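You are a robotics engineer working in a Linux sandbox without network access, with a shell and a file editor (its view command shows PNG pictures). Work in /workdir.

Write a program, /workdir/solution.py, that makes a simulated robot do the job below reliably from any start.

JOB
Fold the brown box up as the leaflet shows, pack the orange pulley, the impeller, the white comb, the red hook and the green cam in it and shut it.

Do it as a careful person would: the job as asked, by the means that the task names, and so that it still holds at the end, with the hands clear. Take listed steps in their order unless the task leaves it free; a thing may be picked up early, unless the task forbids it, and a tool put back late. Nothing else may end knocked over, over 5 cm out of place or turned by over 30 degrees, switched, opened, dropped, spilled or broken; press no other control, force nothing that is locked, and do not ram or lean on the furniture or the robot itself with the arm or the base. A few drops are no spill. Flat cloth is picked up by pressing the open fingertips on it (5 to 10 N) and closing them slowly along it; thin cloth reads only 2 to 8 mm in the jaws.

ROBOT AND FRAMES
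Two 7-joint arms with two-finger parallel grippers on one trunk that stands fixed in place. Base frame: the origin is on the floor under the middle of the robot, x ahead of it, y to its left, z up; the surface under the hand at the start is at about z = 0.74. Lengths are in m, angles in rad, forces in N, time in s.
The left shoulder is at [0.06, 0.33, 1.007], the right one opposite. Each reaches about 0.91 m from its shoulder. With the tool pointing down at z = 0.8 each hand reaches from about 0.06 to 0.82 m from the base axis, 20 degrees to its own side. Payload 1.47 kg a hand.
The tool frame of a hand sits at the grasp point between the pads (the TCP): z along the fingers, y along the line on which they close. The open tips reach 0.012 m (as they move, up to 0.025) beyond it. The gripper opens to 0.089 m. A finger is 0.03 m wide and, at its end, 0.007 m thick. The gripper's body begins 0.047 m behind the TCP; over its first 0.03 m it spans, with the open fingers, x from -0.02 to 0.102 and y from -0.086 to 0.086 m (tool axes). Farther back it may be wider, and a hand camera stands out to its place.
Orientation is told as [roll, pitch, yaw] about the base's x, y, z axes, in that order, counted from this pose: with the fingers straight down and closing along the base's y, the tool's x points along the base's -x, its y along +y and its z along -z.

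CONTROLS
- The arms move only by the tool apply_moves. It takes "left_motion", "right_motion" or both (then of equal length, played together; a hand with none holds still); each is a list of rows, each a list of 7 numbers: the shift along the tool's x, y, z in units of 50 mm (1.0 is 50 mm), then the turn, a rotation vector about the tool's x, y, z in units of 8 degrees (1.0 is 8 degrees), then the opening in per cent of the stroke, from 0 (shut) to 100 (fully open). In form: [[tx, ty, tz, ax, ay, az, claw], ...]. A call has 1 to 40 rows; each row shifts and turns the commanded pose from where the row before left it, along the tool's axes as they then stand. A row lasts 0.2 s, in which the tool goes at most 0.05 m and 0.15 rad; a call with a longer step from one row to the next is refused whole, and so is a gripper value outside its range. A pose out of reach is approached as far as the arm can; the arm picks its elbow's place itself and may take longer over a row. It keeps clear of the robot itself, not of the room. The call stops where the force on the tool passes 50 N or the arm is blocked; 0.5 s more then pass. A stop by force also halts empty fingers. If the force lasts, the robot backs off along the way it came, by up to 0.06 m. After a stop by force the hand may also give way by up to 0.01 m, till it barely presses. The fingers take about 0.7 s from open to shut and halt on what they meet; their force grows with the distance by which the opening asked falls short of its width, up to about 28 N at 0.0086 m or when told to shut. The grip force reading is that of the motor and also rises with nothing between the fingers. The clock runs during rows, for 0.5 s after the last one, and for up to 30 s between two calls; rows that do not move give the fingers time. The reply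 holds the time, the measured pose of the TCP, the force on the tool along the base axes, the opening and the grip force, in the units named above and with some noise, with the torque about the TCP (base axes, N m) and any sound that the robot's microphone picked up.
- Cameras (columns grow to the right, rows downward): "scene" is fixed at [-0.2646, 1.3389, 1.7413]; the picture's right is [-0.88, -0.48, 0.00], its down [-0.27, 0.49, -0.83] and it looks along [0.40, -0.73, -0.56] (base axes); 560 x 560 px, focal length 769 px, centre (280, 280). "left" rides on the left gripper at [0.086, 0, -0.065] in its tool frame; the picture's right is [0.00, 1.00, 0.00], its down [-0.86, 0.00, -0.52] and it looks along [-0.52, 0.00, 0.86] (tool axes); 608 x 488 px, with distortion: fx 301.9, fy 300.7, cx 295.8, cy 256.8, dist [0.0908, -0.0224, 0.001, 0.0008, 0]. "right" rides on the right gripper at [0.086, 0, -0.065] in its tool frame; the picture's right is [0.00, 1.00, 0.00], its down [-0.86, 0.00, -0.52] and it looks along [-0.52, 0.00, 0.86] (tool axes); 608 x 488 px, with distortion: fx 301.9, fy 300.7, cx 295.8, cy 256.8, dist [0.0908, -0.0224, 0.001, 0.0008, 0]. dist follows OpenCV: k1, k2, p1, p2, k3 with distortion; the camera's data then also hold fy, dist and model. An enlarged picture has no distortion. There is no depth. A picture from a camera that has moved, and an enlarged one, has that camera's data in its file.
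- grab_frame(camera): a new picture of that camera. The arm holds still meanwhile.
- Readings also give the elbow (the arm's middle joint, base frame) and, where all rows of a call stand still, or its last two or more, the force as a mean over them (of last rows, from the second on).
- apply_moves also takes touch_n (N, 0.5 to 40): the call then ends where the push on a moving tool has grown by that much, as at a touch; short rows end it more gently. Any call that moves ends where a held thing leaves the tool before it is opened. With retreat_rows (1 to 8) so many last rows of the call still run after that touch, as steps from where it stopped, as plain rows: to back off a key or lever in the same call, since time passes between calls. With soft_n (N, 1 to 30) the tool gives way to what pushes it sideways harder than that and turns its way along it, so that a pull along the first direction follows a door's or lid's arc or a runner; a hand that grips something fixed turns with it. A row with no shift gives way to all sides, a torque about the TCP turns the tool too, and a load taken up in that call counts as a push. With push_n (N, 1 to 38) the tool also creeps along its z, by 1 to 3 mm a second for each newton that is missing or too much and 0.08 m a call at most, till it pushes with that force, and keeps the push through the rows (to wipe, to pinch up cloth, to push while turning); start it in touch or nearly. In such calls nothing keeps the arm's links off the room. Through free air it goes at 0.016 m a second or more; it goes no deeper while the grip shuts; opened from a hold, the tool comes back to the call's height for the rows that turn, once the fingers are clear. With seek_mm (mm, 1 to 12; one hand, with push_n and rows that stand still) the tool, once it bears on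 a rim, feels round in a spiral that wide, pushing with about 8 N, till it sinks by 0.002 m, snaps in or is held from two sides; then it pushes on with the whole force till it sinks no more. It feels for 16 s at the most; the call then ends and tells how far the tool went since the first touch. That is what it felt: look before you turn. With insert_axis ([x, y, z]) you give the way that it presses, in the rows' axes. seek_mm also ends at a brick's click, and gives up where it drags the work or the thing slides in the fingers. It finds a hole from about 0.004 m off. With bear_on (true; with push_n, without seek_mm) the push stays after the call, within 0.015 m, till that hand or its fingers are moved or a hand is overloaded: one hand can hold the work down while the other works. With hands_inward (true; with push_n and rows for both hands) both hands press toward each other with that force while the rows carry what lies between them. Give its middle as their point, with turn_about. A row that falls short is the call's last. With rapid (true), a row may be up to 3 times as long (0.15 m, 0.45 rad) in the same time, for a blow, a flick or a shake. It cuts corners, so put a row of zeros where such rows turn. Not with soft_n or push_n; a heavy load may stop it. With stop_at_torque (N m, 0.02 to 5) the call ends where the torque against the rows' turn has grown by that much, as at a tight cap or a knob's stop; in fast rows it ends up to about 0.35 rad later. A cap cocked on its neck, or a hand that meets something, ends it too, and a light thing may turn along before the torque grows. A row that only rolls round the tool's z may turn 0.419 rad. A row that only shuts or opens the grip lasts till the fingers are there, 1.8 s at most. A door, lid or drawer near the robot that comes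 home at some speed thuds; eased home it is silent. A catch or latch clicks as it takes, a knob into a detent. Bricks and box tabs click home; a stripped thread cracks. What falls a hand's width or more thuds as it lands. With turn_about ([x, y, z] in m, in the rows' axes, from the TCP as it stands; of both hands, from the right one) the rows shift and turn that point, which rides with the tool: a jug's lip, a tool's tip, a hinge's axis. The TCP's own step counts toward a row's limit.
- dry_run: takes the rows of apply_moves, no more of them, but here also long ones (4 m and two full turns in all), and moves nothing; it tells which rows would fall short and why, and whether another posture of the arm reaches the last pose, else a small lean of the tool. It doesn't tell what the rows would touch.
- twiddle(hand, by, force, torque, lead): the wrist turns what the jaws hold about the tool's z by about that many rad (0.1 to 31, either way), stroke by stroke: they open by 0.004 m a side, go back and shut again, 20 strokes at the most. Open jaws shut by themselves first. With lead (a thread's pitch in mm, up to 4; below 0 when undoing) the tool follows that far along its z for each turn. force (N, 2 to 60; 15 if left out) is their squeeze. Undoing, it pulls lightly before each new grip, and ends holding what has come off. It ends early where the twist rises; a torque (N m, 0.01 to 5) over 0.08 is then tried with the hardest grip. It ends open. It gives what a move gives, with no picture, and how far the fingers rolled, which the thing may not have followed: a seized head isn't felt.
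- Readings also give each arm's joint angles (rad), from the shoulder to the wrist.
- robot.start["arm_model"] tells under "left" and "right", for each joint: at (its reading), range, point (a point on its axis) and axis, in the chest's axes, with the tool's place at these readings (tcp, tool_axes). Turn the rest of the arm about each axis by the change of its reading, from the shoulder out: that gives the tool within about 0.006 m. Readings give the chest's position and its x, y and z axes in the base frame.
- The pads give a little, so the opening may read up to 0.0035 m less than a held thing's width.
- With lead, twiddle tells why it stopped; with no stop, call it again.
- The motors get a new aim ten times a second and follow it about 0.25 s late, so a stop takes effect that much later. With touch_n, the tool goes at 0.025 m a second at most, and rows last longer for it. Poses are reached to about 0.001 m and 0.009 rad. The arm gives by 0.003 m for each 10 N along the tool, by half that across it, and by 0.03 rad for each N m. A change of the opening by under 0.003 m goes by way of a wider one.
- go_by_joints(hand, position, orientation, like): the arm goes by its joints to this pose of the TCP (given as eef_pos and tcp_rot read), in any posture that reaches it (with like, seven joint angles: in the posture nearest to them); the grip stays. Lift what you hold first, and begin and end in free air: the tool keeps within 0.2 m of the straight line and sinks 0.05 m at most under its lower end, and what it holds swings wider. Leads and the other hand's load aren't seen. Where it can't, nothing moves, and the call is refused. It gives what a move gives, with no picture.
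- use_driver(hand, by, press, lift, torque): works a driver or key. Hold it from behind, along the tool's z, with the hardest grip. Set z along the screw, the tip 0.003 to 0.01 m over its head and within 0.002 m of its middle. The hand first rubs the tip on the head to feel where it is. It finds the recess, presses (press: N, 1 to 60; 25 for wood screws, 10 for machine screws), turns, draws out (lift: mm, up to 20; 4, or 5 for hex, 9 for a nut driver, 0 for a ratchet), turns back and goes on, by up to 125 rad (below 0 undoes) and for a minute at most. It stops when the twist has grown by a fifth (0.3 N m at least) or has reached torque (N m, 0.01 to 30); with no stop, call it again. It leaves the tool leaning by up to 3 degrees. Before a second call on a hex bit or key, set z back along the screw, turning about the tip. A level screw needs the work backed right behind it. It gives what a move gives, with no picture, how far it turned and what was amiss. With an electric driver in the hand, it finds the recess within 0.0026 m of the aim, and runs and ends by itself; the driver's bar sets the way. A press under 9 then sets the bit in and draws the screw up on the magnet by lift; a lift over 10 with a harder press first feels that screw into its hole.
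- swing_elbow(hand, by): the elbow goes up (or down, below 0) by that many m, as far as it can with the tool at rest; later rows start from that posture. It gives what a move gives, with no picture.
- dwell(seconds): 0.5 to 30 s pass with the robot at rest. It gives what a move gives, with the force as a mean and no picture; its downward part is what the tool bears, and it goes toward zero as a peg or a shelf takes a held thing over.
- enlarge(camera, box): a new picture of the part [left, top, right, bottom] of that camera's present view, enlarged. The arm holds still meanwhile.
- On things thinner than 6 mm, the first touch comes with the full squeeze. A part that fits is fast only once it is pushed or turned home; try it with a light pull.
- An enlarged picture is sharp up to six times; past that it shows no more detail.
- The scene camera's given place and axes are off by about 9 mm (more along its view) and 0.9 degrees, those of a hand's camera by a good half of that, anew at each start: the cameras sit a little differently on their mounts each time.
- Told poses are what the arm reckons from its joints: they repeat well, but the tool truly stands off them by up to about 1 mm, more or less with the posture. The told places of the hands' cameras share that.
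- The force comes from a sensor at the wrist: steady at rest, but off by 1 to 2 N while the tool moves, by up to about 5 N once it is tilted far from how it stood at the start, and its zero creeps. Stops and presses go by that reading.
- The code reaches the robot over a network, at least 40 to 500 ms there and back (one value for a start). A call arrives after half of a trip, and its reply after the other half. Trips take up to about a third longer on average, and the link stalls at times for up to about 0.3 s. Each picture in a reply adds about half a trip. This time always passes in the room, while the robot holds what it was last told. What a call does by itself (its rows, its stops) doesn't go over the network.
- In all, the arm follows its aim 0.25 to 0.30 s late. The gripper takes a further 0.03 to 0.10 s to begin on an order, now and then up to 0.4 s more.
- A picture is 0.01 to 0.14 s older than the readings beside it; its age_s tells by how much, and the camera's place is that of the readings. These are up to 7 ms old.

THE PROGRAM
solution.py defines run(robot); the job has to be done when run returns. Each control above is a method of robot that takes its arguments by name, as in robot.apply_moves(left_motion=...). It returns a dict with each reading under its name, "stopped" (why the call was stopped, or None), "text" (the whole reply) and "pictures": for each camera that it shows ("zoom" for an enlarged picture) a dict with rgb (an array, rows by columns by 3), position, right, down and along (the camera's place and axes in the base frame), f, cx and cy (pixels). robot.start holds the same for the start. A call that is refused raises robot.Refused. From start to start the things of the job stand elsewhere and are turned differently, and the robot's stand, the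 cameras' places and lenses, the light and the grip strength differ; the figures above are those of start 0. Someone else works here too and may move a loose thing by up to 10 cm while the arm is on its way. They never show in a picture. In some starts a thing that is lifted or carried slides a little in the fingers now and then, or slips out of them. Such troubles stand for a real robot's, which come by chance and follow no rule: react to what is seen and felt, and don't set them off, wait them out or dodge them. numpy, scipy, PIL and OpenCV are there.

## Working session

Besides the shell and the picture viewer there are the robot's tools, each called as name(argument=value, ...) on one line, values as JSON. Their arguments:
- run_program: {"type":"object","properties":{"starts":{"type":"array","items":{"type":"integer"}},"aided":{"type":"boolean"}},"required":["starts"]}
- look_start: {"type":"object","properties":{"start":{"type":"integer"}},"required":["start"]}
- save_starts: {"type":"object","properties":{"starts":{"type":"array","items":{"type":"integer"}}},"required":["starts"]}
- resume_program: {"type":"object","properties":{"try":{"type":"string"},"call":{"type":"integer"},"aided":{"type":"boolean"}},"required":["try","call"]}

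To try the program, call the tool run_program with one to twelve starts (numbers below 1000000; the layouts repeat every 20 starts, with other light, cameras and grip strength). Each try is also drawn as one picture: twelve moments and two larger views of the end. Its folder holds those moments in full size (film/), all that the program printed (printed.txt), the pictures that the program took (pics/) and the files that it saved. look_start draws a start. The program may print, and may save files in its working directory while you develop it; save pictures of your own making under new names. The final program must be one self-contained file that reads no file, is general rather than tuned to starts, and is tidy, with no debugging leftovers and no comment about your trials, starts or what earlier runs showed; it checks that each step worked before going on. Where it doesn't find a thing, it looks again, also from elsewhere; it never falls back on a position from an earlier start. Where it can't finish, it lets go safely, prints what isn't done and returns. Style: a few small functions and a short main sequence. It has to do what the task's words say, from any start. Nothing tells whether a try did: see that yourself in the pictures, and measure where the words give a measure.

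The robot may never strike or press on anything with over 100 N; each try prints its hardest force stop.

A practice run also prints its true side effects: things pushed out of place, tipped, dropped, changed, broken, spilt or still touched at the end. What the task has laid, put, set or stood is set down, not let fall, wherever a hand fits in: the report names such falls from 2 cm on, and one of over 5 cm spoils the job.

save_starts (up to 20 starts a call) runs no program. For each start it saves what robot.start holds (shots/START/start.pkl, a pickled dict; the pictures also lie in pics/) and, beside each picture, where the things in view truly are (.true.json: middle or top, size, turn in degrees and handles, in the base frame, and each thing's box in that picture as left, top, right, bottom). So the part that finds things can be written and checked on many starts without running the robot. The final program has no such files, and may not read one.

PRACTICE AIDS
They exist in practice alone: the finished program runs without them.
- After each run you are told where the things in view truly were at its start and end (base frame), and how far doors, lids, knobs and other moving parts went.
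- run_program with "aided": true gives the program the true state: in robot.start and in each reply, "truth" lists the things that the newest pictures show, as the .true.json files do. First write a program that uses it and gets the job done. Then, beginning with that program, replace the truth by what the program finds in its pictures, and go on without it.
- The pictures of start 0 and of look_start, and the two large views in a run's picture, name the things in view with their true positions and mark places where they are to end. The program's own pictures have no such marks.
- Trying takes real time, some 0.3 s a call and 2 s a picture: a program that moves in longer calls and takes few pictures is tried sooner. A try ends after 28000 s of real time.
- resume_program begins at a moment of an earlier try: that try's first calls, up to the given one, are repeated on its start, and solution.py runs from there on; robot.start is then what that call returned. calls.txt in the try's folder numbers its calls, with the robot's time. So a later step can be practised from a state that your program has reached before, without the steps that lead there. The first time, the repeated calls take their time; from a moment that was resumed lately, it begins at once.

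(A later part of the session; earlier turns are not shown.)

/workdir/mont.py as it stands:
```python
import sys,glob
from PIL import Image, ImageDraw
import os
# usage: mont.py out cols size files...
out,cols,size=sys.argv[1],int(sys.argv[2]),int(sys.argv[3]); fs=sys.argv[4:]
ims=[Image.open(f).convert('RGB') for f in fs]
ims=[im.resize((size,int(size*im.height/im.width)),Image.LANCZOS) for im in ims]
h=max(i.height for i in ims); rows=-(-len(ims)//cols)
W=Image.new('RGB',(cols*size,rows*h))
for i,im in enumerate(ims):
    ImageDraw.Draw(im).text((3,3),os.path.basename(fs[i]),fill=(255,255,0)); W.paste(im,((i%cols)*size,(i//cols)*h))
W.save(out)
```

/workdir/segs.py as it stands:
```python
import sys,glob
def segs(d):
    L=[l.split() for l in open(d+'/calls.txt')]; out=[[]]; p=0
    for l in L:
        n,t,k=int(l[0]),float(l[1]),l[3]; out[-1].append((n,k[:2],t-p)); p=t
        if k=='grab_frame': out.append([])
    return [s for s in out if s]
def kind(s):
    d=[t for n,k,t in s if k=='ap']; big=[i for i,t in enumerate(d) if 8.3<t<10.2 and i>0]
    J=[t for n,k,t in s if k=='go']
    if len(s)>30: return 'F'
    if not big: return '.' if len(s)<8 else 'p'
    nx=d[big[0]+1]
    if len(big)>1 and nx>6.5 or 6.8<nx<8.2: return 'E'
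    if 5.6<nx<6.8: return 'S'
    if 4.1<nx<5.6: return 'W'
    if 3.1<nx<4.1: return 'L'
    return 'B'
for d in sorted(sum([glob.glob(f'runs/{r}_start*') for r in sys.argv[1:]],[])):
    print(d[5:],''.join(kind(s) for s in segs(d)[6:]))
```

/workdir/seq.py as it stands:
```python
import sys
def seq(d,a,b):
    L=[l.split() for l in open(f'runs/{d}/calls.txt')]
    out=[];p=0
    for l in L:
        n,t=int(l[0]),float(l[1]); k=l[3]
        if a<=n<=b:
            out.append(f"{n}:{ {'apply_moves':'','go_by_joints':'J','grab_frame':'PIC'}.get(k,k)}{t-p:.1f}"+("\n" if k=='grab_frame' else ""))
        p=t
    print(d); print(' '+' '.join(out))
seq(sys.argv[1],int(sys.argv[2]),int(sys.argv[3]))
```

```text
truly, at the start (base frame, m): brown box middle [0.388, 0.153, 0.741], turned -24.0 degrees; orange pulley middle [0.287, -0.236, 0.748], turned 78.0 degrees; brown box inside top [0.389, 0.155, 0.743], turned -24.0 degrees; impeller middle [0.541, -0.004, 0.748], turned -26.0 degrees; white comb middle [0.275, -0.16, 0.748], turned -78.0 degrees; red hook middle [0.582, 0.122, 0.748], turned 131.0 degrees; green cam middle [0.356, -0.126, 0.748], turned 105.0 degrees; brown box right back ear middle [0.535, 0.206, 0.741], turned to 0.0 degrees (shut 90.0, open 0.0); brown box right side middle [0.491, 0.107, 0.741], turned to -0.0 degrees (shut 90.0, open 0.0); brown box back wall middle [0.432, 0.252, 0.741], turned to -0.0 degrees (shut 90.0, open 0.0); brown box right lid wing middle [0.569, 0.308, 0.741], turned to 0.0 degrees (shut 90.0, open 0.0); brown box right front ear middle [0.448, 0.009, 0.741], turned to -0.0 degrees (shut 90.0, open 0.0); yellow plug middle [0.434, -0.276, 0.745], turned -90.0 degrees; brown box lid middle [0.474, 0.346, 0.741],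 turned to 0.0 degrees (shut 90.0, open 0.0); yellow plug middle [0.434, -0.324, 0.745], turned -90.0 degrees; brown box front wall middle [0.344, 0.054, 0.741], turned to -0.0 degrees (shut 90.0, open 0.0)
truly, at the end (base frame, m): brown box back wall middle [0.377, 0.138, 0.768], turned to 89.2 degrees (shut 90.0, open 0.0); brown box wall top middle [0.378, -0.023, 0.795], turned to 82.3 degrees (shut 90.0, open 0.0); brown box lid middle [0.378, 0.062, 0.791], turned to 93.2 degrees (shut 90.0, open 0.0); brown box front wall middle [0.378, -0.026, 0.768], turned to 89.5 degrees (shut 90.0, open 0.0); brown box inner wall middle [0.378, -0.019, 0.769], turned to 96.9 degrees (shut 90.0, open 0.0); brown box left lid wing middle [0.298, 0.059, 0.771], turned to 94.5 degrees (shut 90.0, open 0.0); brown box right lid wing middle [0.458, 0.06, 0.771], turned to 94.8 degrees (shut 90.0, open 0.0); yellow plug middle [0.434, -0.276, 0.745], turned -90.0 degrees; brown box left side middle [0.291, 0.055, 0.768], turned to 89.6 degrees (shut 90.0, open 0.0); brown box right side middle [0.465, 0.057, 0.768], turned to 89.6 degrees (shut 90.0, open 0.0); yellow lead middle [0.324, -0.3, 0.743]; yellow plug middle [0.434, -0.324, 0.745], turned -90.0 degrees; red plug middle [0.434, -0.391, 0.745], turned -90.0 degrees; red lead middle [0.325, -0.415, 0.743]; red plug middle [0.434, -0.439, 0.745], turned -90.0 degrees; box leaflet middle [0.745, 0.069, 0.873], turned -88.0 degrees
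truly, parts that move: brown box right back ear turns from 90 (shut) to 0 (open) degrees: 0 at the start, -22.1 to 153.2 on the way, 89.6 at the end; brown box right side turns from 90 (shut) to 0 (open) degrees: -0 at the start, -0 to 144.3 on the way, 89.6 at the end; brown box back wall turns from 90 (shut) to 0 (open) degrees: -0 at the start, -0.7 to 91 on the way, 89.2 at the end; brown box right lid wing turns from 90 (shut) to 0 (open) degrees: 0 at the start, 0 to 163.5 on the way, 94.8 at the end; brown box right front ear turns from 90 (shut) to 0 (open) degrees: -0 at the start, -22.1 to 150.9 on the way, 89.6 at the end; brown box lid turns from 90 (shut) to 0 (open) degrees: 0 at the start, -0.2 to 93.2 on the way, 93.2 at the end; brown box front wall turns from 90 (shut) to 0 (open) degrees: -0 at the start, -0 to 91.1 on the way, 89.5 at the end; brown box left side turns from 90 (shut) to 0 (open) degrees: -0 at the start, -0 to 145.1 on the way, 89.6 at the end
The box is folded, packed and shut.

start 505: the program ran to its end; ended at 903 s after 363 calls; force stops 0; side effects: none; picture: runs/114_start505/film.png
truly, at the start (base frame, m): brown box middle [0.384, 0.047, 0.741], turned 15.0 degrees; orange pulley middle [0.296, -0.266, 0.748], turned 58.0 degrees; brown box inside top [0.383, 0.049, 0.743], turned 15.0 degrees; impeller middle [0.511, -0.22, 0.748], turned -35.0 degrees; white comb middle [0.424, -0.206, 0.748], turned -9.0 degrees; red hook middle [0.627, -0.237, 0.748], turned 1.0 degrees; green cam middle [0.597, -0.088, 0.748], turned 41.0 degrees; brown box right side middle [0.493, 0.076, 0.741], turned to -0.0 degrees (shut 90.0, open 0.0); brown box right front ear middle [0.521, -0.028, 0.741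], turned to -0.0 degrees (shut 90.0, open 0.0); brown box front wall middle [0.412, -0.057, 0.741], turned to -0.0 degrees (shut 90.0, open 0.0); brown box wall top middle [0.419, -0.086, 0.741], turned to -0.0 degrees (shut 90.0, open 0.0); yellow lead middle [0.374, -0.35, 0.743]; yellow plug middle [0.483, -0.374, 0.745], turned -90.0 degrees; yellow plug middle [0.483, -0.326, 0.745], turned -90.0 degrees; brown box inner wall middle [0.427, -0.115, 0.741], turned to -0.0 degrees (shut 90.0, open 0.0); brown box right back ear middle [0.465, 0.18, 0.741], turned to 0.0 degrees (shut 90.0, open 0.0)
truly, at the end (base frame, m): brown box middle [0.407, 0.053, 0.741], turned 0.0 degrees; brown box back wall middle [0.407, 0.135, 0.768], turned to 89.5 degrees (shut 90.0, open 0.0); brown box wall top middle [0.408, -0.026, 0.795], turned to 81.7 degrees (shut 90.0, open 0.0); brown box lid middle [0.407, 0.058, 0.791], turned to 93.0 degrees (shut 90.0, open 0.0); brown box front wall middle [0.408, -0.029, 0.768], turned to 89.5 degrees (shut 90.0, open 0.0); brown box inner wall middle [0.408, -0.022, 0.769], turned to 97.5 degrees (shut 90.0, open 0.0); brown box lid flap middle [0.408, -0.018, 0.766], turned to 87.1 degrees (shut 90.0, open 0.0); brown box left lid wing middle [0.327, 0.055, 0.771], turned to 95.1 degrees (shut 90.0, open 0.0); brown box right lid wing middle [0.488, 0.057, 0.771], turned to 95.3 degrees (shut 90.0, open 0.0); brown box left side middle [0.321, 0.052, 0.768], turned to 89.5 degrees (shut 90.0, open 0.0); brown box right side middle [0.494, 0.054, 0.768], turned to 89.5 degrees (shut 90.0, open 0.0); yellow plug middle [0.483, -0.326, 0.745], turned -90.0 degrees; yellow lead middle [0.374, -0.35, 0.743]; yellow plug middle [0.483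, -0.374, 0.745], turned -90.0 degrees; red plug middle [0.483, -0.441, 0.745], turned -90.0 degrees; red lead middle [0.374, -0.465, 0.743]
truly, parts that move: brown box right side turns from 90 (shut) to 0 (open) degrees: -0 at the start, -0 to 145.3 on the way, 89.5 at the end; brown box right front ear turns from 90 (shut) to 0 (open) degrees: -0 at the start, -24.9 to 152.2 on the way, 89.6 at the end; brown box front wall turns from 90 (shut) to 0 (open) degrees: -0 at the start, -0 to 90.9 on the way, 89.5 at the end; brown box wall top turns from 90 (shut) to 0 (open) degrees: -0 at the start, -0.3 to 97.7 on the way, 81.7 at the end; brown box inner wall turns from 90 (shut) to 0 (open) degrees: -0 at the start, -0 to 108.6 on the way, 97.5 at the end; brown box right back ear turns from 90 (shut) to 0 (open) degrees: 0 at the start, -24.8 to 151.8 on the way, 89.6 at the end; brown box left front ear turns from 90 (shut) to 0 (open) degrees: -0 at the start, -27.2 to 153 on the way, 89.6 at the end; brown box back wall turns from 90 (shut) to 0 (open) degrees: -0 at the start, -1.2 to 91 on the way, 89.5 at the end
The box is folded, packed and shut.

start 506: the program ran to its end; ended at 898 s after 366 calls; force stops 0; side effects: none; picture: runs/114_start506/film.png
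truly, at the start (base frame, m): brown box middle [0.407, 0.04, 0.741], turned -26.0 degrees; orange pulley middle [0.479, -0.297, 0.748], turned 14.0 degrees; brown box inside top [0.407, 0.042, 0.743], turned -26.0 degrees; impeller middle [0.311, -0.192, 0.748], turned -62.0 degrees; white comb middle [0.61, -0.05, 0.748], turned 143.0 degrees; red hook middle [0.624, -0.285, 0.748], turned 103.0 degrees; green cam middle [0.591, -0.126, 0.748], turned 2.0 degrees; brown box front wall middle [0.359, -0.057, 0.741], turned to -0.0 degrees (shut 90.0, open 0.0); brown box left side middle [0.305, 0.089, 0.741], turned to -0.0 degrees (shut 90.0, open 0.0); brown box back wall middle [0.454, 0.137, 0.741], turned to -0.0 degrees (shut 90.0, open 0.0); brown box right side middle [0.508, -0.009, 0.741], turned to -0.0 degrees (shut 90.0, open 0.0); brown box wall top middle [0.346, -0.084, 0.741], turned to -0.0 degrees (shut 90.0, open 0.0); brown box inner wall middle [0.333, -0.111, 0.741], turned to -0.0 degrees (shut 90.0, open 0.0); brown box left front ear middle [0.258, -0.008, 0.741], turned to -0.0 degrees (shut 90.0, open 0.0); brown box right front ear middle [0.461, -0.106, 0.741], turned to -0.0 degrees (shut 90.0, open 0.0); yellow plug middle [0.484, -0.376, 0.745], turned -90.0 degrees
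truly, at the end (base frame, m): brown box middle [0.406, 0.052, 0.741], turned 0.0 degrees; brown box back wall middle [0.407, 0.134, 0.768], turned to 89.1 degrees (shut 90.0, open 0.0); brown box wall top middle [0.406, -0.026, 0.795], turned to 82.4 degrees (shut 90.0, open 0.0); brown box lid middle [0.406, 0.058, 0.791], turned to 93.4 degrees (shut 90.0, open 0.0); brown box front wall middle [0.406, -0.03, 0.768], turned to 89.5 degrees (shut 90.0, open 0.0); brown box inner wall middle [0.406, -0.023, 0.769], turned to 96.8 degrees (shut 90.0, open 0.0); brown box lid flap middle [0.406, -0.019, 0.766], turned to 86.7 degrees (shut 90.0, open 0.0); brown box left lid wing middle [0.326, 0.056, 0.771], turned to 95.2 degrees (shut 90.0, open 0.0); brown box right lid wing middle [0.487, 0.055, 0.771], turned to 94.8 degrees (shut 90.0, open 0.0); brown box left side middle [0.32, 0.052, 0.768], turned to 89.6 degrees (shut 90.0, open 0.0); brown box right side middle [0.493, 0.052, 0.768], turned to 89.6 degrees (shut 90.0, open 0.0); yellow plug middle [0.484, -0.376, 0.745], turned -90.0 degrees; yellow lead middle [0.374, -0.4, 0.743]; yellow plug middle [0.484, -0.424, 0.745], turned -90.0 degrees; red plug middle [0.484, -0.491, 0.745], turned -90.0 degrees; box leaflet middle [0.781, -0.029, 0.873], turned -90.0 degrees
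truly, parts that move: brown box front wall turns from 90 (shut) to 0 (open) degrees: -0 at the start, -0 to 91.1 on the way, 89.5 at the end; brown box left side turns from 90 (shut) to 0 (open) degrees: -0 at the start, -0 to 146 on the way, 89.6 at the end; brown box back wall turns from 90 (shut) to 0 (open) degrees: -0 at the start, -0.9 to 91.2 on the way, 89.1 at the end; brown box right side turns from 90 (shut) to 0 (open) degrees: -0 at the start, -0 to 145.6 on the way, 89.6 at the end; brown box wall top turns from 90 (shut) to 0 (open) degrees: -0 at the start, -0.4 to 98.4 on the way, 82.4 at the end; brown box inner wall turns from 90 (shut) to 0 (open) degrees: -0 at the start, -0 to 107.9 on the way, 96.8 at the end; brown box left front ear turns from 90 (shut) to 0 (open) degrees: -0 at the start, -26.8 to 153.4 on the way, 89.6 at the end; brown box right front ear turns from 90 (shut) to 0 (open) degrees: -0 at the start, -25.6 to 152 on the way, 89.6 at the end
The box is folded, packed and shut.

start 509: the program ran to its end; ended at 954 s after 379 calls; force stops 1, the hardest at 50 N; side effects: none; picture: runs/114_start509/film.png
truly, at the start (base frame, m): brown box middle [0.364, 0.045, 0.741], turned -5.0 degrees; orange pulley middle [0.537, -0.132, 0.748], turned 78.0 degrees; brown box inside top [0.364, 0.047, 0.743], turned -5.0 degrees; impeller middle [0.509, -0.207, 0.748], turned 32.0 degrees; white comb middle [0.393, -0.231, 0.748], turned -35.0 degrees; red hook middle [0.565, -0.004, 0.748], turned -126.0 degrees; green cam middle [0.554, 0.135, 0.748], turned -127.0 degrees; yellow plug middle [0.484, -0.324, 0.745], turned -90.0 degrees; yellow plug middle [0.484, -0.276, 0.745], turned -90.0 degrees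; red plug middle [0.484, -0.391, 0.745], turned -90.0 degrees; brown box right back ear middle [0.486, 0.142, 0.741], turned to 0.0 degrees (shut 90.0, open 0.0); brown box back wall middle [0.374, 0.153, 0.741], turned to -0.0 degrees (shut 90.0, open 0.0); red plug middle [0.484, -0.439, 0.745], turned -90.0 degrees; brown box right side middle [0.477, 0.035, 0.741], turned to -0.0 degrees (shut 90.0, open 0.0); brown box right lid wing middle [0.486, 0.25, 0.741], turned to 0.0 degrees (shut 90.0, open 0.0); brown box lid middle [0.383, 0.256, 0.741], turned to 0.0 degrees (shut 90.0, open 0.0)
truly, at the end (base frame, m): brown box back wall middle [0.406, 0.134, 0.768], turned to 89.9 degrees (shut 90.0, open 0.0); brown box wall top middle [0.408, -0.026, 0.795], turned to 82.2 degrees (shut 90.0, open 0.0); brown box lid middle [0.407, 0.058, 0.791], turned to 92.6 degrees (shut 90.0, open 0.0); brown box front wall middle [0.408, -0.029, 0.768], turned to 89.5 degrees (shut 90.0, open 0.0); brown box inner wall middle [0.408, -0.022, 0.769], turned to 96.9 degrees (shut 90.0, open 0.0); brown box left lid wing middle [0.327, 0.055, 0.771], turned to 95.1 degrees (shut 90.0, open 0.0); brown box right lid wing middle [0.487, 0.056, 0.771], turned to 95.5 degrees (shut 90.0, open 0.0); yellow plug middle [0.484, -0.276, 0.745], turned -90.0 degrees; brown box left side middle [0.32, 0.052, 0.768], turned to 89.5 degrees (shut 90.0, open 0.0); brown box right side middle [0.494, 0.054, 0.768], turned to 89.5 degrees (shut 90.0, open 0.0); yellow lead middle [0.374, -0.3, 0.743]; yellow plug middle [0.484, -0.324, 0.745], turned -90.0 degrees; red plug middle [0.484, -0.391, 0.745], turned -90.0 degrees; red lead middle [0.375, -0.415, 0.743]; red plug middle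 [0.484, -0.439, 0.745], turned -90.0 degrees; box leaflet middle [0.781, 0.197, 0.873], turned -89.0 degrees
truly, parts that move: brown box right back ear turns from 90 (shut) to 0 (open) degrees: 0 at the start, -23 to 152.7 on the way, 89.6 at the end; brown box back wall turns from 90 (shut) to 0 (open) degrees: -0 at the start, -1 to 91.2 on the way, 89.9 at the end; brown box right side turns from 90 (shut) to 0 (open) degrees: -0 at the start, -0 to 144.7 on the way, 89.5 at the end; brown box right lid wing turns from 90 (shut) to 0 (open) degrees: 0 at the start, 0 to 164.3 on the way, 95.5 at the end; brown box lid turns from 90 (shut) to 0 (open) degrees: 0 at the start, -0.4 to 92.6 on the way, 92.6 at the end; brown box inner wall turns from 90 (shut) to 0 (open) degrees: -0 at the start, -0 to 109.4 on the way, 96.9 at the end; brown box wall top turns from 90 (shut) to 0 (open) degrees: -0 at the start, -0.4 to 97.9 on the way, 82.2 at the end; brown box left back ear turns from 90 (shut) to 0 (open) degrees: 0 at the start, -24.7 to 154.4 on the way, 89.6 at the end
Snag: stopped in row 18 (right hand): the force on the tool passed its limit at 50 N (the readings are from after the stop)
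The box is folded, packed and shut.

start 511: the program ran to its end; ended at 910 s after 364 calls; force stops 0; side effects: none; picture: runs/114_start511/film.png
truly, at the start (base frame, m): brown box middle [0.378, 0.123, 0.741], turned 18.0 degrees; orange pulley middle [0.272, -0.216, 0.748], turned 7.0 degrees; brown box inside top [0.377, 0.125, 0.743], turned 18.0 degrees; impeller middle [0.281, -0.107, 0.748], turned 86.0 degrees; white comb middle [0.341, -0.178, 0.748], turned 94.0 degrees; red hook middle [0.46, -0.224, 0.748], turned 79.0 degrees; green cam middle [0.47, -0.122, 0.748], turned 6.0 degrees; brown box right side middle [0.486, 0.158, 0.741], turned to -0.0 degrees (shut 90.0, open 0.0); brown box right front ear middle [0.518, 0.055, 0.741], turned to -0.0 degrees (shut 90.0, open 0.0); brown box front wall middle [0.411, 0.02, 0.741], turned to -0.0 degrees (shut 90.0, open 0.0); brown box wall top middle [0.42, -0.008, 0.741], turned to -0.0 degrees (shut 90.0, open 0.0); brown box inner wall middle [0.429, -0.036, 0.741], turned to -0.0 degrees (shut 90.0, open 0.0); brown box right back ear middle [0.453, 0.26, 0.741], turned to 0.0 degrees (shut 90.0, open 0.0); brown box back wall middle [0.345, 0.226, 0.741], turned to -0.0 degrees (shut 90.0, open 0.0); yellow plug middle [0.434, -0.276, 0.745], turned -90.0 degrees; brown box left side middle [0.27, 0.089, 0.741], turned to -0.0 degrees (shut 90.0, open 0.0)
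truly, at the end (base frame, m): brown box back wall middle [0.378, 0.138, 0.768], turned to 88.2 degrees (shut 90.0, open 0.0); brown box wall top middle [0.377, -0.023, 0.795], turned to 82.3 degrees (shut 90.0, open 0.0); brown box lid middle [0.377, 0.063, 0.791], turned to 94.2 degrees (shut 90.0, open 0.0); brown box front wall middle [0.377, -0.026, 0.768], turned to 89.5 degrees (shut 90.0, open 0.0); brown box inner wall middle [0.377, -0.019, 0.769], turned to 96.9 degrees (shut 90.0, open 0.0); brown box left lid wing middle [0.297, 0.061, 0.771], turned to 95.8 degrees (shut 90.0, open 0.0); brown box right lid wing middle [0.457, 0.06, 0.771], turned to 95.5 degrees (shut 90.0, open 0.0); yellow plug middle [0.435, -0.271, 0.745], turned -90.0 degrees; brown box left side middle [0.291, 0.057, 0.768], turned to 89.6 degrees (shut 90.0, open 0.0); brown box right side middle [0.464, 0.055, 0.768], turned to 89.6 degrees (shut 90.0, open 0.0); yellow lead middle [0.325, -0.299, 0.743]; yellow plug middle [0.434, -0.324, 0.745], turned -90.0 degrees; red plug middle [0.434, -0.391, 0.745], turned -90.0 degrees; red lead middle [0.325, -0.415, 0.743]; box leaflet middle [0.727, 0.046, 0.873], turned -97.0 degrees
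truly, parts that move: brown box right side turns from 90 (shut) to 0 (open) degrees: -0 at the start, -0 to 145.8 on the way, 89.6 at the end; brown box right front ear turns from 90 (shut) to 0 (open) degrees: -0 at the start, -26.1 to 152.6 on the way, 89.6 at the end; brown box front wall turns from 90 (shut) to 0 (open) degrees: -0 at the start, -0 to 90.9 on the way, 89.5 at the end; brown box wall top turns from 90 (shut) to 0 (open) degrees: -0 at the start, -0.3 to 98.3 on the way, 82.3 at the end; brown box inner wall turns from 90 (shut) to 0 (open) degrees: -0 at the start, -0 to 109.1 on the way, 96.9 at the end; brown box right back ear turns from 90 (shut) to 0 (open) degrees: 0 at the start, -26 to 153.6 on the way, 89.5 at the end; brown box back wall turns from 90 (shut) to 0 (open) degrees: -0 at the start, -1 to 91.1 on the way, 88.2 at the end; brown box left side turns from 90 (shut) to 0 (open) degrees: -0 at the start, -0 to 145.6 on the way, 89.6 at the end
The box is folded, packed and shut.

start 513: the program ran to its end; ended at 1041 s after 387 calls; force stops 0; side effects: none; picture: runs/114_start513/film.png
truly, at the start (base frame, m): brown box middle [0.464, 0.165, 0.741], turned 27.0 degrees; orange pulley middle [0.598, -0.103, 0.748], turned 83.0 degrees; brown box inside top [0.463, 0.167, 0.743], turned 27.0 degrees; impeller middle [0.382, -0.068, 0.748], turned 102.0 degrees; white comb middle [0.715, 0.048, 0.748], turned 169.0 degrees; red hook middle [0.512, -0.07, 0.748], turned -165.0 degrees; green cam middle [0.431, -0.175, 0.748], turned 177.0 degrees; brown box left side middle [0.363, 0.113, 0.741], turned to -0.0 degrees (shut 90.0, open 0.0); brown box back wall middle [0.414, 0.261, 0.741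], turned to -0.0 degrees (shut 90.0, open 0.0); brown box front wall middle [0.513, 0.069, 0.741], turned to -0.0 degrees (shut 90.0, open 0.0); brown box left back ear middle [0.314, 0.209, 0.741], turned to 0.0 degrees (shut 90.0, open 0.0); brown box left front ear middle [0.412, 0.018, 0.741], turned to -0.0 degrees (shut 90.0, open 0.0); brown box right side middle [0.565, 0.217, 0.741], turned to -0.0 degrees (shut 90.0, open 0.0); brown box wall top middle [0.527, 0.042, 0.741], turned to -0.0 degrees (shut 90.0, open 0.0); brown box inner wall middle [0.54, 0.016, 0.741], turned to -0.0 degrees (shut 90.0, open 0.0); brown box right back ear middle [0.515, 0.312, 0.741], turned to 0.0 degrees (shut 90.0, open 0.0)
truly, at the end (base frame, m): brown box back wall middle [0.455, 0.146, 0.768], turned to 88.7 degrees (shut 90.0, open 0.0); brown box wall top middle [0.456, -0.015, 0.795], turned to 82.1 degrees (shut 90.0, open 0.0); brown box lid middle [0.456, 0.07, 0.791], turned to 93.7 degrees (shut 90.0, open 0.0); brown box front wall middle [0.456, -0.018, 0.768], turned to 89.5 degrees (shut 90.0, open 0.0); brown box inner wall middle [0.456, -0.011, 0.769], turned to 97.1 degrees (shut 90.0, open 0.0); brown box right lid wing middle [0.536, 0.068, 0.771], turned to 96.1 degrees (shut 90.0, open 0.0); brown box left lid wing middle [0.375, 0.067, 0.771], turned to 94.0 degrees (shut 90.0, open 0.0); brown box right side middle [0.543, 0.064, 0.768], turned to 89.6 degrees (shut 90.0, open 0.0); brown box left side middle [0.369, 0.063, 0.768], turned to 89.6 degrees (shut 90.0, open 0.0); yellow plug middle [0.534, -0.276, 0.745], turned -90.0 degrees; yellow lead middle [0.424, -0.3, 0.743]; yellow plug middle [0.534, -0.324, 0.745], turned -90.0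 degrees; red plug middle [0.534, -0.391, 0.745], turned -90.0 degrees; red lead middle [0.425, -0.415, 0.743]
truly, parts that move: brown box left side turns from 90 (shut) to 0 (open) degrees: -0 at the start, -0 to 144.6 on the way, 89.6 at the end; brown box back wall turns from 90 (shut) to 0 (open) degrees: -0 at the start, -1.2 to 90.6 on the way, 88.7 at the end; brown box front wall turns from 90 (shut) to 0 (open) degrees: -0 at the start, -0 to 91.4 on the way, 89.5 at the end; brown box left back ear turns from 90 (shut) to 0 (open) degrees: 0 at the start, -23 to 154.7 on the way, 89.5 at the end; brown box left front ear turns from 90 (shut) to 0 (open) degrees: -0 at the start, -23.1 to 153.6 on the way, 89.6 at the end; brown box right side turns from 90 (shut) to 0 (open) degrees: -0 at the start, -0 to 144.7 on the way, 89.6 at the end; brown box wall top turns from 90 (shut) to 0 (open) degrees: -0 at the start, -0.5 to 97.8 on the way, 82.1 at the end; brown box inner wall turns from 90 (shut) to 0 (open) degrees: -0 at the start, -0 to 109.7 on the way, 97.1 at the end
The box is folded, packed and shut.

start 516: the program ran to its end; ended at 874 s after 362 calls; force stops 0; side effects: none; picture: runs/114_start516/film.png
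truly, at the start (base frame, m): brown box middle [0.469, 0.123, 0.741], turned 17.0 degrees; orange pulley middle [0.507, -0.147, 0.748], turned -121.0 degrees; brown box inside top [0.468, 0.124, 0.743], turned 17.0 degrees; impeller middle [0.589, -0.108, 0.748], turned -148.0 degrees; white comb middle [0.763, -0.142, 0.748], turned -146.0 degrees; red hook middle [0.693, -0.047, 0.748], turned 158.0 degrees; green cam middle [0.727, 0.042, 0.748], turned 86.0 degrees; yellow plug middle [0.584, -0.226, 0.745], turned -90.0 degrees; yellow lead middle [0.474, -0.25, 0.743]; yellow plug middle [0.584, -0.274, 0.745], turned -90.0 degrees; brown box back wall middle [0.437, 0.226, 0.741], turned to -0.0 degrees (shut 90.0, open 0.0); brown box left side middle [0.361, 0.089, 0.741], turned to -0.0 degrees (shut 90.0, open 0.0); red plug middle [0.584, -0.341, 0.745], turned -90.0 degrees; brown box left back ear middle [0.329, 0.192, 0.741], turned to 0.0 degrees (shut 90.0, open 0.0); red lead middle [0.475, -0.365, 0.743]; brown box front wall middle [0.501, 0.019, 0.741], turned to -0.0 degrees (shut 90.0, open 0.0)
truly, at the end (base frame, m): brown box back wall middle [0.508, 0.14, 0.768], turned to 88.9 degrees (shut 90.0, open 0.0); brown box wall top middle [0.507, -0.021, 0.795], turned to 80.6 degrees (shut 90.0, open 0.0); brown box lid middle [0.507, 0.063, 0.791], turned to 93.5 degrees (shut 90.0, open 0.0); brown box front wall middle [0.507, -0.024, 0.768], turned to 89.5 degrees (shut 90.0, open 0.0); brown box inner wall middle [0.507, -0.017, 0.769], turned to 98.5 degrees (shut 90.0, open 0.0); brown box lid flap middle [0.507, -0.013, 0.766], turned to 86.5 degrees (shut 90.0, open 0.0); yellow plug middle [0.584, -0.226, 0.745], turned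 -90.0 degrees; yellow lead middle [0.474, -0.25, 0.743]; brown box left lid wing middle [0.427, 0.061, 0.771], turned to 94.9 degrees (shut 90.0, open 0.0); brown box right lid wing middle [0.587, 0.061, 0.771], turned to 96.7 degrees (shut 90.0, open 0.0); brown box left side middle [0.42, 0.058, 0.768], turned to 89.6 degrees (shut 90.0, open 0.0); brown box right side middle [0.594, 0.057, 0.768], turned to 89.6 degrees (shut 90.0, open 0.0); yellow plug middle [0.584, -0.274, 0.745], turned -90.0 degrees; red plug middle [0.584, -0.341, 0.745], turned -90.0 degrees; red lead middle [0.475, -0.365, 0.743]; red plug middle [0.584, -0.389, 0.745], turned -90.0 degrees
truly, parts that move: brown box back wall turns from 90 (shut) to 0 (open) degrees: -0 at the start, -1.1 to 90.8 on the way, 88.9 at the end; brown box left side turns from 90 (shut) to 0 (open) degrees: -0 at the start, -0 to 145.7 on the way, 89.6 at the end; brown box left back ear turns from 90 (shut) to 0 (open) degrees: 0 at the start, -25.7 to 153.6 on the way, 89.5 at the end; brown box front wall turns from 90 (shut) to 0 (open) degrees: -0 at the start, -0 to 91.8 on the way, 89.5 at the end; brown box right side turns from 90 (shut) to 0 (open) degrees: -0 at the start, -0 to 146 on the way, 89.6 at the end; brown box right back ear turns from 90 (shut) to 0 (open) degrees: 0 at the start, -26.6 to 153.5 on the way, 89.5 at the end; brown box left front ear turns from 90 (shut) to 0 (open) degrees: -0 at the start, -25.8 to 153.6 on the way, 89.6 at the end; brown box wall top turns from 90 (shut) to 0 (open) degrees: -0 at the start, -0.3 to 94.1 on the way, 80.6 at the end
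The box is folded, packed and shut.

start 517: the program ran to its end; ended at 896 s after 406 calls; force stops 0; side effects: none; picture: runs/114_start517/film.png
truly, at the start (base frame, m): brown box middle [0.333, 0.153, 0.741], turned 7.0 degrees; orange pulley middle [0.263, -0.148, 0.748], turned -100.0 degrees; brown box inside top [0.333, 0.154, 0.743], turned 7.0 degrees; impeller middle [0.36, -0.155, 0.748], turned -105.0 degrees; white comb middle [0.594, -0.063, 0.748], turned 89.0 degrees; red hook middle [0.526, -0.02, 0.748], turned -10.0 degrees; green cam middle [0.589, 0.069, 0.748], turned -61.0 degrees; brown box right side middle [0.446, 0.167, 0.741], turned to -0.0 degrees (shut 90.0, open 0.0); brown box right back ear middle [0.432, 0.273, 0.741], turned to 0.0 degrees (shut 90.0, open 0.0); yellow plug middle [0.434, -0.226, 0.745], turned -90.0 degrees; brown box back wall middle [0.32, 0.26, 0.741], turned to -0.0 degrees (shut 90.0, open 0.0); yellow plug middle [0.434, -0.274, 0.745], turned -90.0 degrees; brown box right front ear middle [0.459, 0.06, 0.741], turned to -0.0 degrees (shut 90.0, open 0.0); yellow lead middle [0.324, -0.25, 0.743]; brown box front wall middle [0.347, 0.045, 0.741], turned to -0.0 degrees (shut 90.0, open 0.0); brown box right lid wing middle [0.409, 0.378, 0.741], turned to 0.0 degrees (shut 90.0, open 0.0)
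truly, at the end (base frame, m): brown box back wall middle [0.375, 0.193, 0.768], turned to 90.0 degrees (shut 90.0, open 0.0); brown box wall top middle [0.376, 0.033, 0.795], turned to 83.4 degrees (shut 90.0, open 0.0); brown box lid middle [0.376, 0.117, 0.791], turned to 92.5 degrees (shut 90.0, open 0.0); brown box front wall middle [0.376, 0.03, 0.768], turned to 89.5 degrees (shut 90.0, open 0.0); brown box inner wall middle [0.376, 0.037, 0.769], turned to 95.8 degrees (shut 90.0, open 0.0); brown box left lid wing middle [0.296, 0.114, 0.771], turned to 96.7 degrees (shut 90.0, open 0.0); brown box right lid wing middle [0.456, 0.115, 0.771], turned to 94.9 degrees (shut 90.0, open 0.0); yellow plug middle [0.434, -0.226, 0.745], turned -90.0 degrees; brown box left side middle [0.289, 0.111, 0.768], turned to 89.5 degrees (shut 90.0, open 0.0); brown box right side middle [0.463, 0.112, 0.768], turned to 89.5 degrees (shut 90.0, open 0.0); yellow lead middle [0.324, -0.25, 0.743]; yellow plug middle [0.434, -0.274, 0.745], turned -90.0 degrees; red plug middle [0.434, -0.341, 0.745], turned -90.0 degrees; red lead middle [0.325, -0.365, 0.743]; red plug middle [0.434, -0.389, 0.745], turned -90.0 degrees; box leaflet middle [0.759, 0.229, 0.873], turned -85.0 degrees
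truly, parts that move: brown box right side turns from 90 (shut) to 0 (open) degrees: -0 at the start, -0 to 145.1 on the way, 89.5 at the end; brown box right back ear turns from 90 (shut) to 0 (open) degrees: 0 at the start, -24.3 to 152.7 on the way, 89.6 at the end; brown box back wall turns from 90 (shut) to 0 (open) degrees: -0 at the start, -0.8 to 90.9 on the way, 90 at the end; brown box right front ear turns from 90 (shut) to 0 (open) degrees: -0 at the start, -24.3 to 150.2 on the way, 89.6 at the end; brown box front wall turns from 90 (shut) to 0 (open) degrees: -0 at the start, -0 to 91 on the way, 89.5 at the end; brown box right lid wing turns from 90 (shut) to 0 (open) degrees: 0 at the start, 0 to 163.7 on the way, 94.9 at the end; brown box inner wall turns from 90 (shut) to 0 (open) degrees: -0 at the start, -0 to 108.4 on the way, 95.8 at the end; brown box wall top turns from 90 (shut) to 0 (open) degrees: -0 at the start, -0.4 to 97.4 on the way, 83.4 at the end
Snag: the white comb isn't gripped
The box is folded, packed and shut.

start 519: the program ran to its end; ended at 913 s after 387 calls; force stops 1, the hardest at 50 N; side effects: none; picture: runs/114_start519/film.png
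truly, at the start (base frame, m): brown box middle [0.44, 0.177, 0.741], turned 5.0 degrees; orange pulley middle [0.309, -0.096, 0.748], turned -147.0 degrees; brown box inside top [0.44, 0.178, 0.743], turned 5.0 degrees; impeller middle [0.587, -0.146, 0.748], turned -70.0 degrees; white comb middle [0.474, -0.047, 0.748], turned 5.0 degrees; red hook middle [0.395, -0.082, 0.748], turned 52.0 degrees; green cam middle [0.461, -0.102, 0.748], turned -176.0 degrees; red plug middle [0.483, -0.341, 0.745], turned -90.0 degrees; yellow plug middle [0.483, -0.274, 0.745], turned -90.0 degrees; brown box front wall middle [0.449, 0.069, 0.741], turned to -0.0 degrees (shut 90.0, open 0.0); red plug middle [0.483, -0.389, 0.745], turned -90.0 degrees; yellow plug middle [0.483, -0.226, 0.745], turned -90.0 degrees; brown box wall top middle [0.452, 0.039, 0.741], turned to -0.0 degrees (shut 90.0, open 0.0); brown box left side middle [0.327, 0.167, 0.741], turned to -0.0 degrees (shut 90.0, open 0.0); brown box right side middle [0.552, 0.187, 0.741], turned to -0.0 degrees (shut 90.0, open 0.0); brown box left front ear middle [0.337, 0.06, 0.741], turned to -0.0 degrees (shut 90.0, open 0.0)
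truly, at the end (base frame, m): brown box back wall middle [0.409, 0.189, 0.768], turned to 88.9 degrees (shut 90.0, open 0.0); brown box wall top middle [0.409, 0.029, 0.795], turned to 83.2 degrees (shut 90.0, open 0.0); brown box lid middle [0.409, 0.113, 0.791], turned to 93.5 degrees (shut 90.0, open 0.0); brown box front wall middle [0.409, 0.025, 0.768], turned to 89.5 degrees (shut 90.0, open 0.0); brown box inner wall middle [0.409, 0.033, 0.769], turned to 96.0 degrees (shut 90.0, open 0.0); brown box left lid wing middle [0.329, 0.111, 0.771], turned to 96.3 degrees (shut 90.0, open 0.0); brown box right lid wing middle [0.489, 0.111, 0.771], turned to 94.5 degrees (shut 90.0, open 0.0); brown box left side middle [0.322, 0.107, 0.768], turned to 89.6 degrees (shut 90.0, open 0.0); brown box right side middle [0.495, 0.107, 0.768], turned to 89.6 degrees (shut 90.0, open 0.0); yellow plug middle [0.483, -0.226, 0.745], turned -90.0 degrees; yellow lead middle [0.374, -0.25, 0.743]; yellow plug middle [0.483, -0.274, 0.745], turned -90.0 degrees; red plug middle [0.483, -0.341, 0.745], turned -90.0 degrees; red lead middle [0.374, -0.365, 0.743]; box leaflet middle [0.733, 0.229, 0.873], turned -78.0 degrees; red plug middle [0.483, -0.389, 0.745], turned -90.0 degrees
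truly, parts that move: brown box front wall turns from 90 (shut) to 0 (open) degrees: -0 at the start, -0 to 91.2 on the way, 89.5 at the end; brown box wall top turns from 90 (shut) to 0 (open) degrees: -0 at the start, -0.3 to 97.7 on the way, 83.2 at the end; brown box left side turns from 90 (shut) to 0 (open) degrees: -0 at the start, -0 to 145.5 on the way, 89.6 at the end; brown box right side turns from 90 (shut) to 0 (open) degrees: -0 at the start, -0 to 144.3 on the way, 89.6 at the end; brown box left front ear turns from 90 (shut) to 0 (open) degrees: -0 at the start, -25.4 to 155.1 on the way, 89.6 at the end; brown box inner wall turns from 90 (shut) to 0 (open) degrees: -0 at the start, -0 to 108.5 on the way, 96 at the end; brown box right front ear turns from 90 (shut) to 0 (open) degrees: -0 at the start, -22.1 to 151.6 on the way, 89.6 at the end; brown box back wall turns from 90 (shut) to 0 (open) degrees: -0 at the start, -1.3 to 90.8 on the way, 88.9 at the end
Snag: stopped in row 1 (right hand): the force on the tool passed its limit at 50 N (the readings are from after the stop)
The box is folded, packed and shut.
```

```bash
cd /workdir && python3 segs.py 114; python3 seq.py 114_start509 13 50; python3 seq.py 114_start519 13 165; python3 seq.py 114_start513 13 70; cat > ends.sh <<'E'
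#!/bin/bash
A=""; B=""; for d in runs/$1_start*; do l=($(ls $d/pics/*_left.png)); n=${#l[@]}; A="$A ${l[$((n-2))]}"; B="$B ${l[$((n-1))]}"; done; python3 mont.py /tmp/cont.png 4 400 $A; python3 mont.py /tmp/lids.png 4 400 $B
E
chmod +x ends.sh; ./ends.sh 114
```

```text
114_start501 BSSEEFpBWWLp.p.p.p.p.p.p
114_start502 LSSEEFpBWWLp.p.p.p.p.p.p
114_start503 ESSEEFpBWWLp.p.p.p.p.p.p
114_start504 ESSEEFpBWWLp.p.p.p.p.p.p
114_start505 ESSEEFpBWWLp.p.p.p.p.p.p
114_start506 ESSEEFpBWWLp.p.p.p.p.p.p
114_start509 pESSEEFpBWWLp.p.p.p.p.p.p
114_start511 SSSEEFpBWWLp.p.p.p.p.p.p
114_start513 EpSSEEFpBWWLp..p.p.p.p.p.p
114_start516 ESSEEFpBWWWp.p.p.p.p.p.p
114_start517 LSSEEFpBWWLpp.p..p.p.p.p...p.p
114_start519 pSSEEpFpBWWLp.pp.p.p.p.p.p
114_start509
 13:PIC0.3
 14:10.2 15:J3.3 16:J1.6 17:2.6 18:2.1 19:1.3 20:2.7 21:2.3 22:1.5 23:4.4 24:3.9 25:3.9 26:1.3 27:J2.9 28:J2.5 29:2.0 30:PIC0.4
 31:4.1 32:J3.0 33:J1.6 34:2.7 35:2.0 36:1.3 37:2.7 38:2.3 39:1.3 40:8.9 41:8.9 42:2.5 43:1.9 44:2.1 45:J2.8 46:J1.6 47:2.1 48:PIC0.3
 49:1.5 50:J2.7
114_start519
 13:PIC0.3
 14:8.9 15:J2.9 16:J1.2 17:2.7 18:2.1 19:1.1 20:2.5 21:2.2 22:1.3 23:8.0 24:1.7 25:1.8 26:J2.5 27:J1.6 28:1.7 29:PIC0.2
 30:1.3 31:J2.6 32:J4.2 33:3.2 34:2.1 35:1.3 36:3.5 37:1.9 38:2.8 39:8.7 40:6.3 41:2.2 42:2.3 43:1.3 44:J2.8 45:J2.1 46:1.9 47:PIC0.2
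 48:1.4 49:J2.6 50:J1.3 51:3.0 52:2.3 53:1.2 54:3.7 55:1.7 56:2.4 57:8.7 58:6.0 59:1.9 60:2.5 61:1.3 62:J3.1 63:J1.9 64:1.8 65:PIC0.2
 66:1.4 67:J4.3 68:J6.5 69:2.7 70:2.3 71:1.2 72:8.7 73:7.1 74:3.2 75:9.2 76:7.6 77:3.2 78:2.4 79:1.3 80:J4.8 81:J1.8 82:1.7 83:PIC0.2
 84:1.6 85:J4.3 86:J1.4 87:3.1 88:2.2 89:1.1 90:9.3 91:7.5 92:3.4 93:8.7 94:7.6 95:3.1 96:2.6 97:1.4 98:J4.7 99:J2.4 100:1.7 101:PIC0.2
 102:2.4 103:J4.3 104:J1.1 105:3.2 106:2.1 107:1.2 108:2.9 109:1.9 110:0.8 111:3.7 112:3.8 113:1.1 114:J4.6 115:J1.3 116:1.7 117:PIC0.2
 118:2.0 119:J4.2 120:J1.1 121:3.2 122:2.3 123:1.2 124:2.7 125:1.9 126:2.6 127:1.8 128:8.8 129:1.3 130:2.3 131:4.3 132:2.3 133:2.4 134:1.9 135:2.1 136:1.3 137:1.3 138:2.1 139:1.5 140:1.4 141:1.4 142:1.6 143:2.0 144:1.2 145:1.6 146:1.7 147:1.4 148:1.9 149:1.3 150:3.0 151:1.0 152:2.2 153:1.7 154:J4.7 155:J1.4 156:1.8 157:PIC0.2
 158:1.8 159:J1.4 160:J1.2 161:3.6 162:3.3 163:1.3 164:J1.4 165:J1.5
114_start513
 13:PIC0.4
 14:9.2 15:J3.6 16:J2.0 17:2.8 18:2.3 19:1.4 20:2.9 21:2.6 22:1.6 23:9.0 24:7.3 25:2.1 26:2.0 27:J3.0 28:J1.5 29:2.2 30:PIC0.5
 31:1.6 32:J2.9 33:J1.5 34:2.8 35:2.4 36:1.6 37:2.9 38:2.4 39:1.6 40:3.4 41:2.1 42:2.0 43:J2.9 44:J1.3 45:2.2 46:PIC0.4
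 47:1.7 48:J2.8 49:J4.6 50:3.6 51:2.5 52:1.6 53:3.7 54:2.3 55:3.0 56:9.0 57:6.8 58:2.2 59:2.7 60:1.7 61:J3.1 62:J2.6 63:2.0 64:PIC0.5
 65:2.6 66:J2.9 67:J1.6 68:3.4 69:2.7 70:1.5
```

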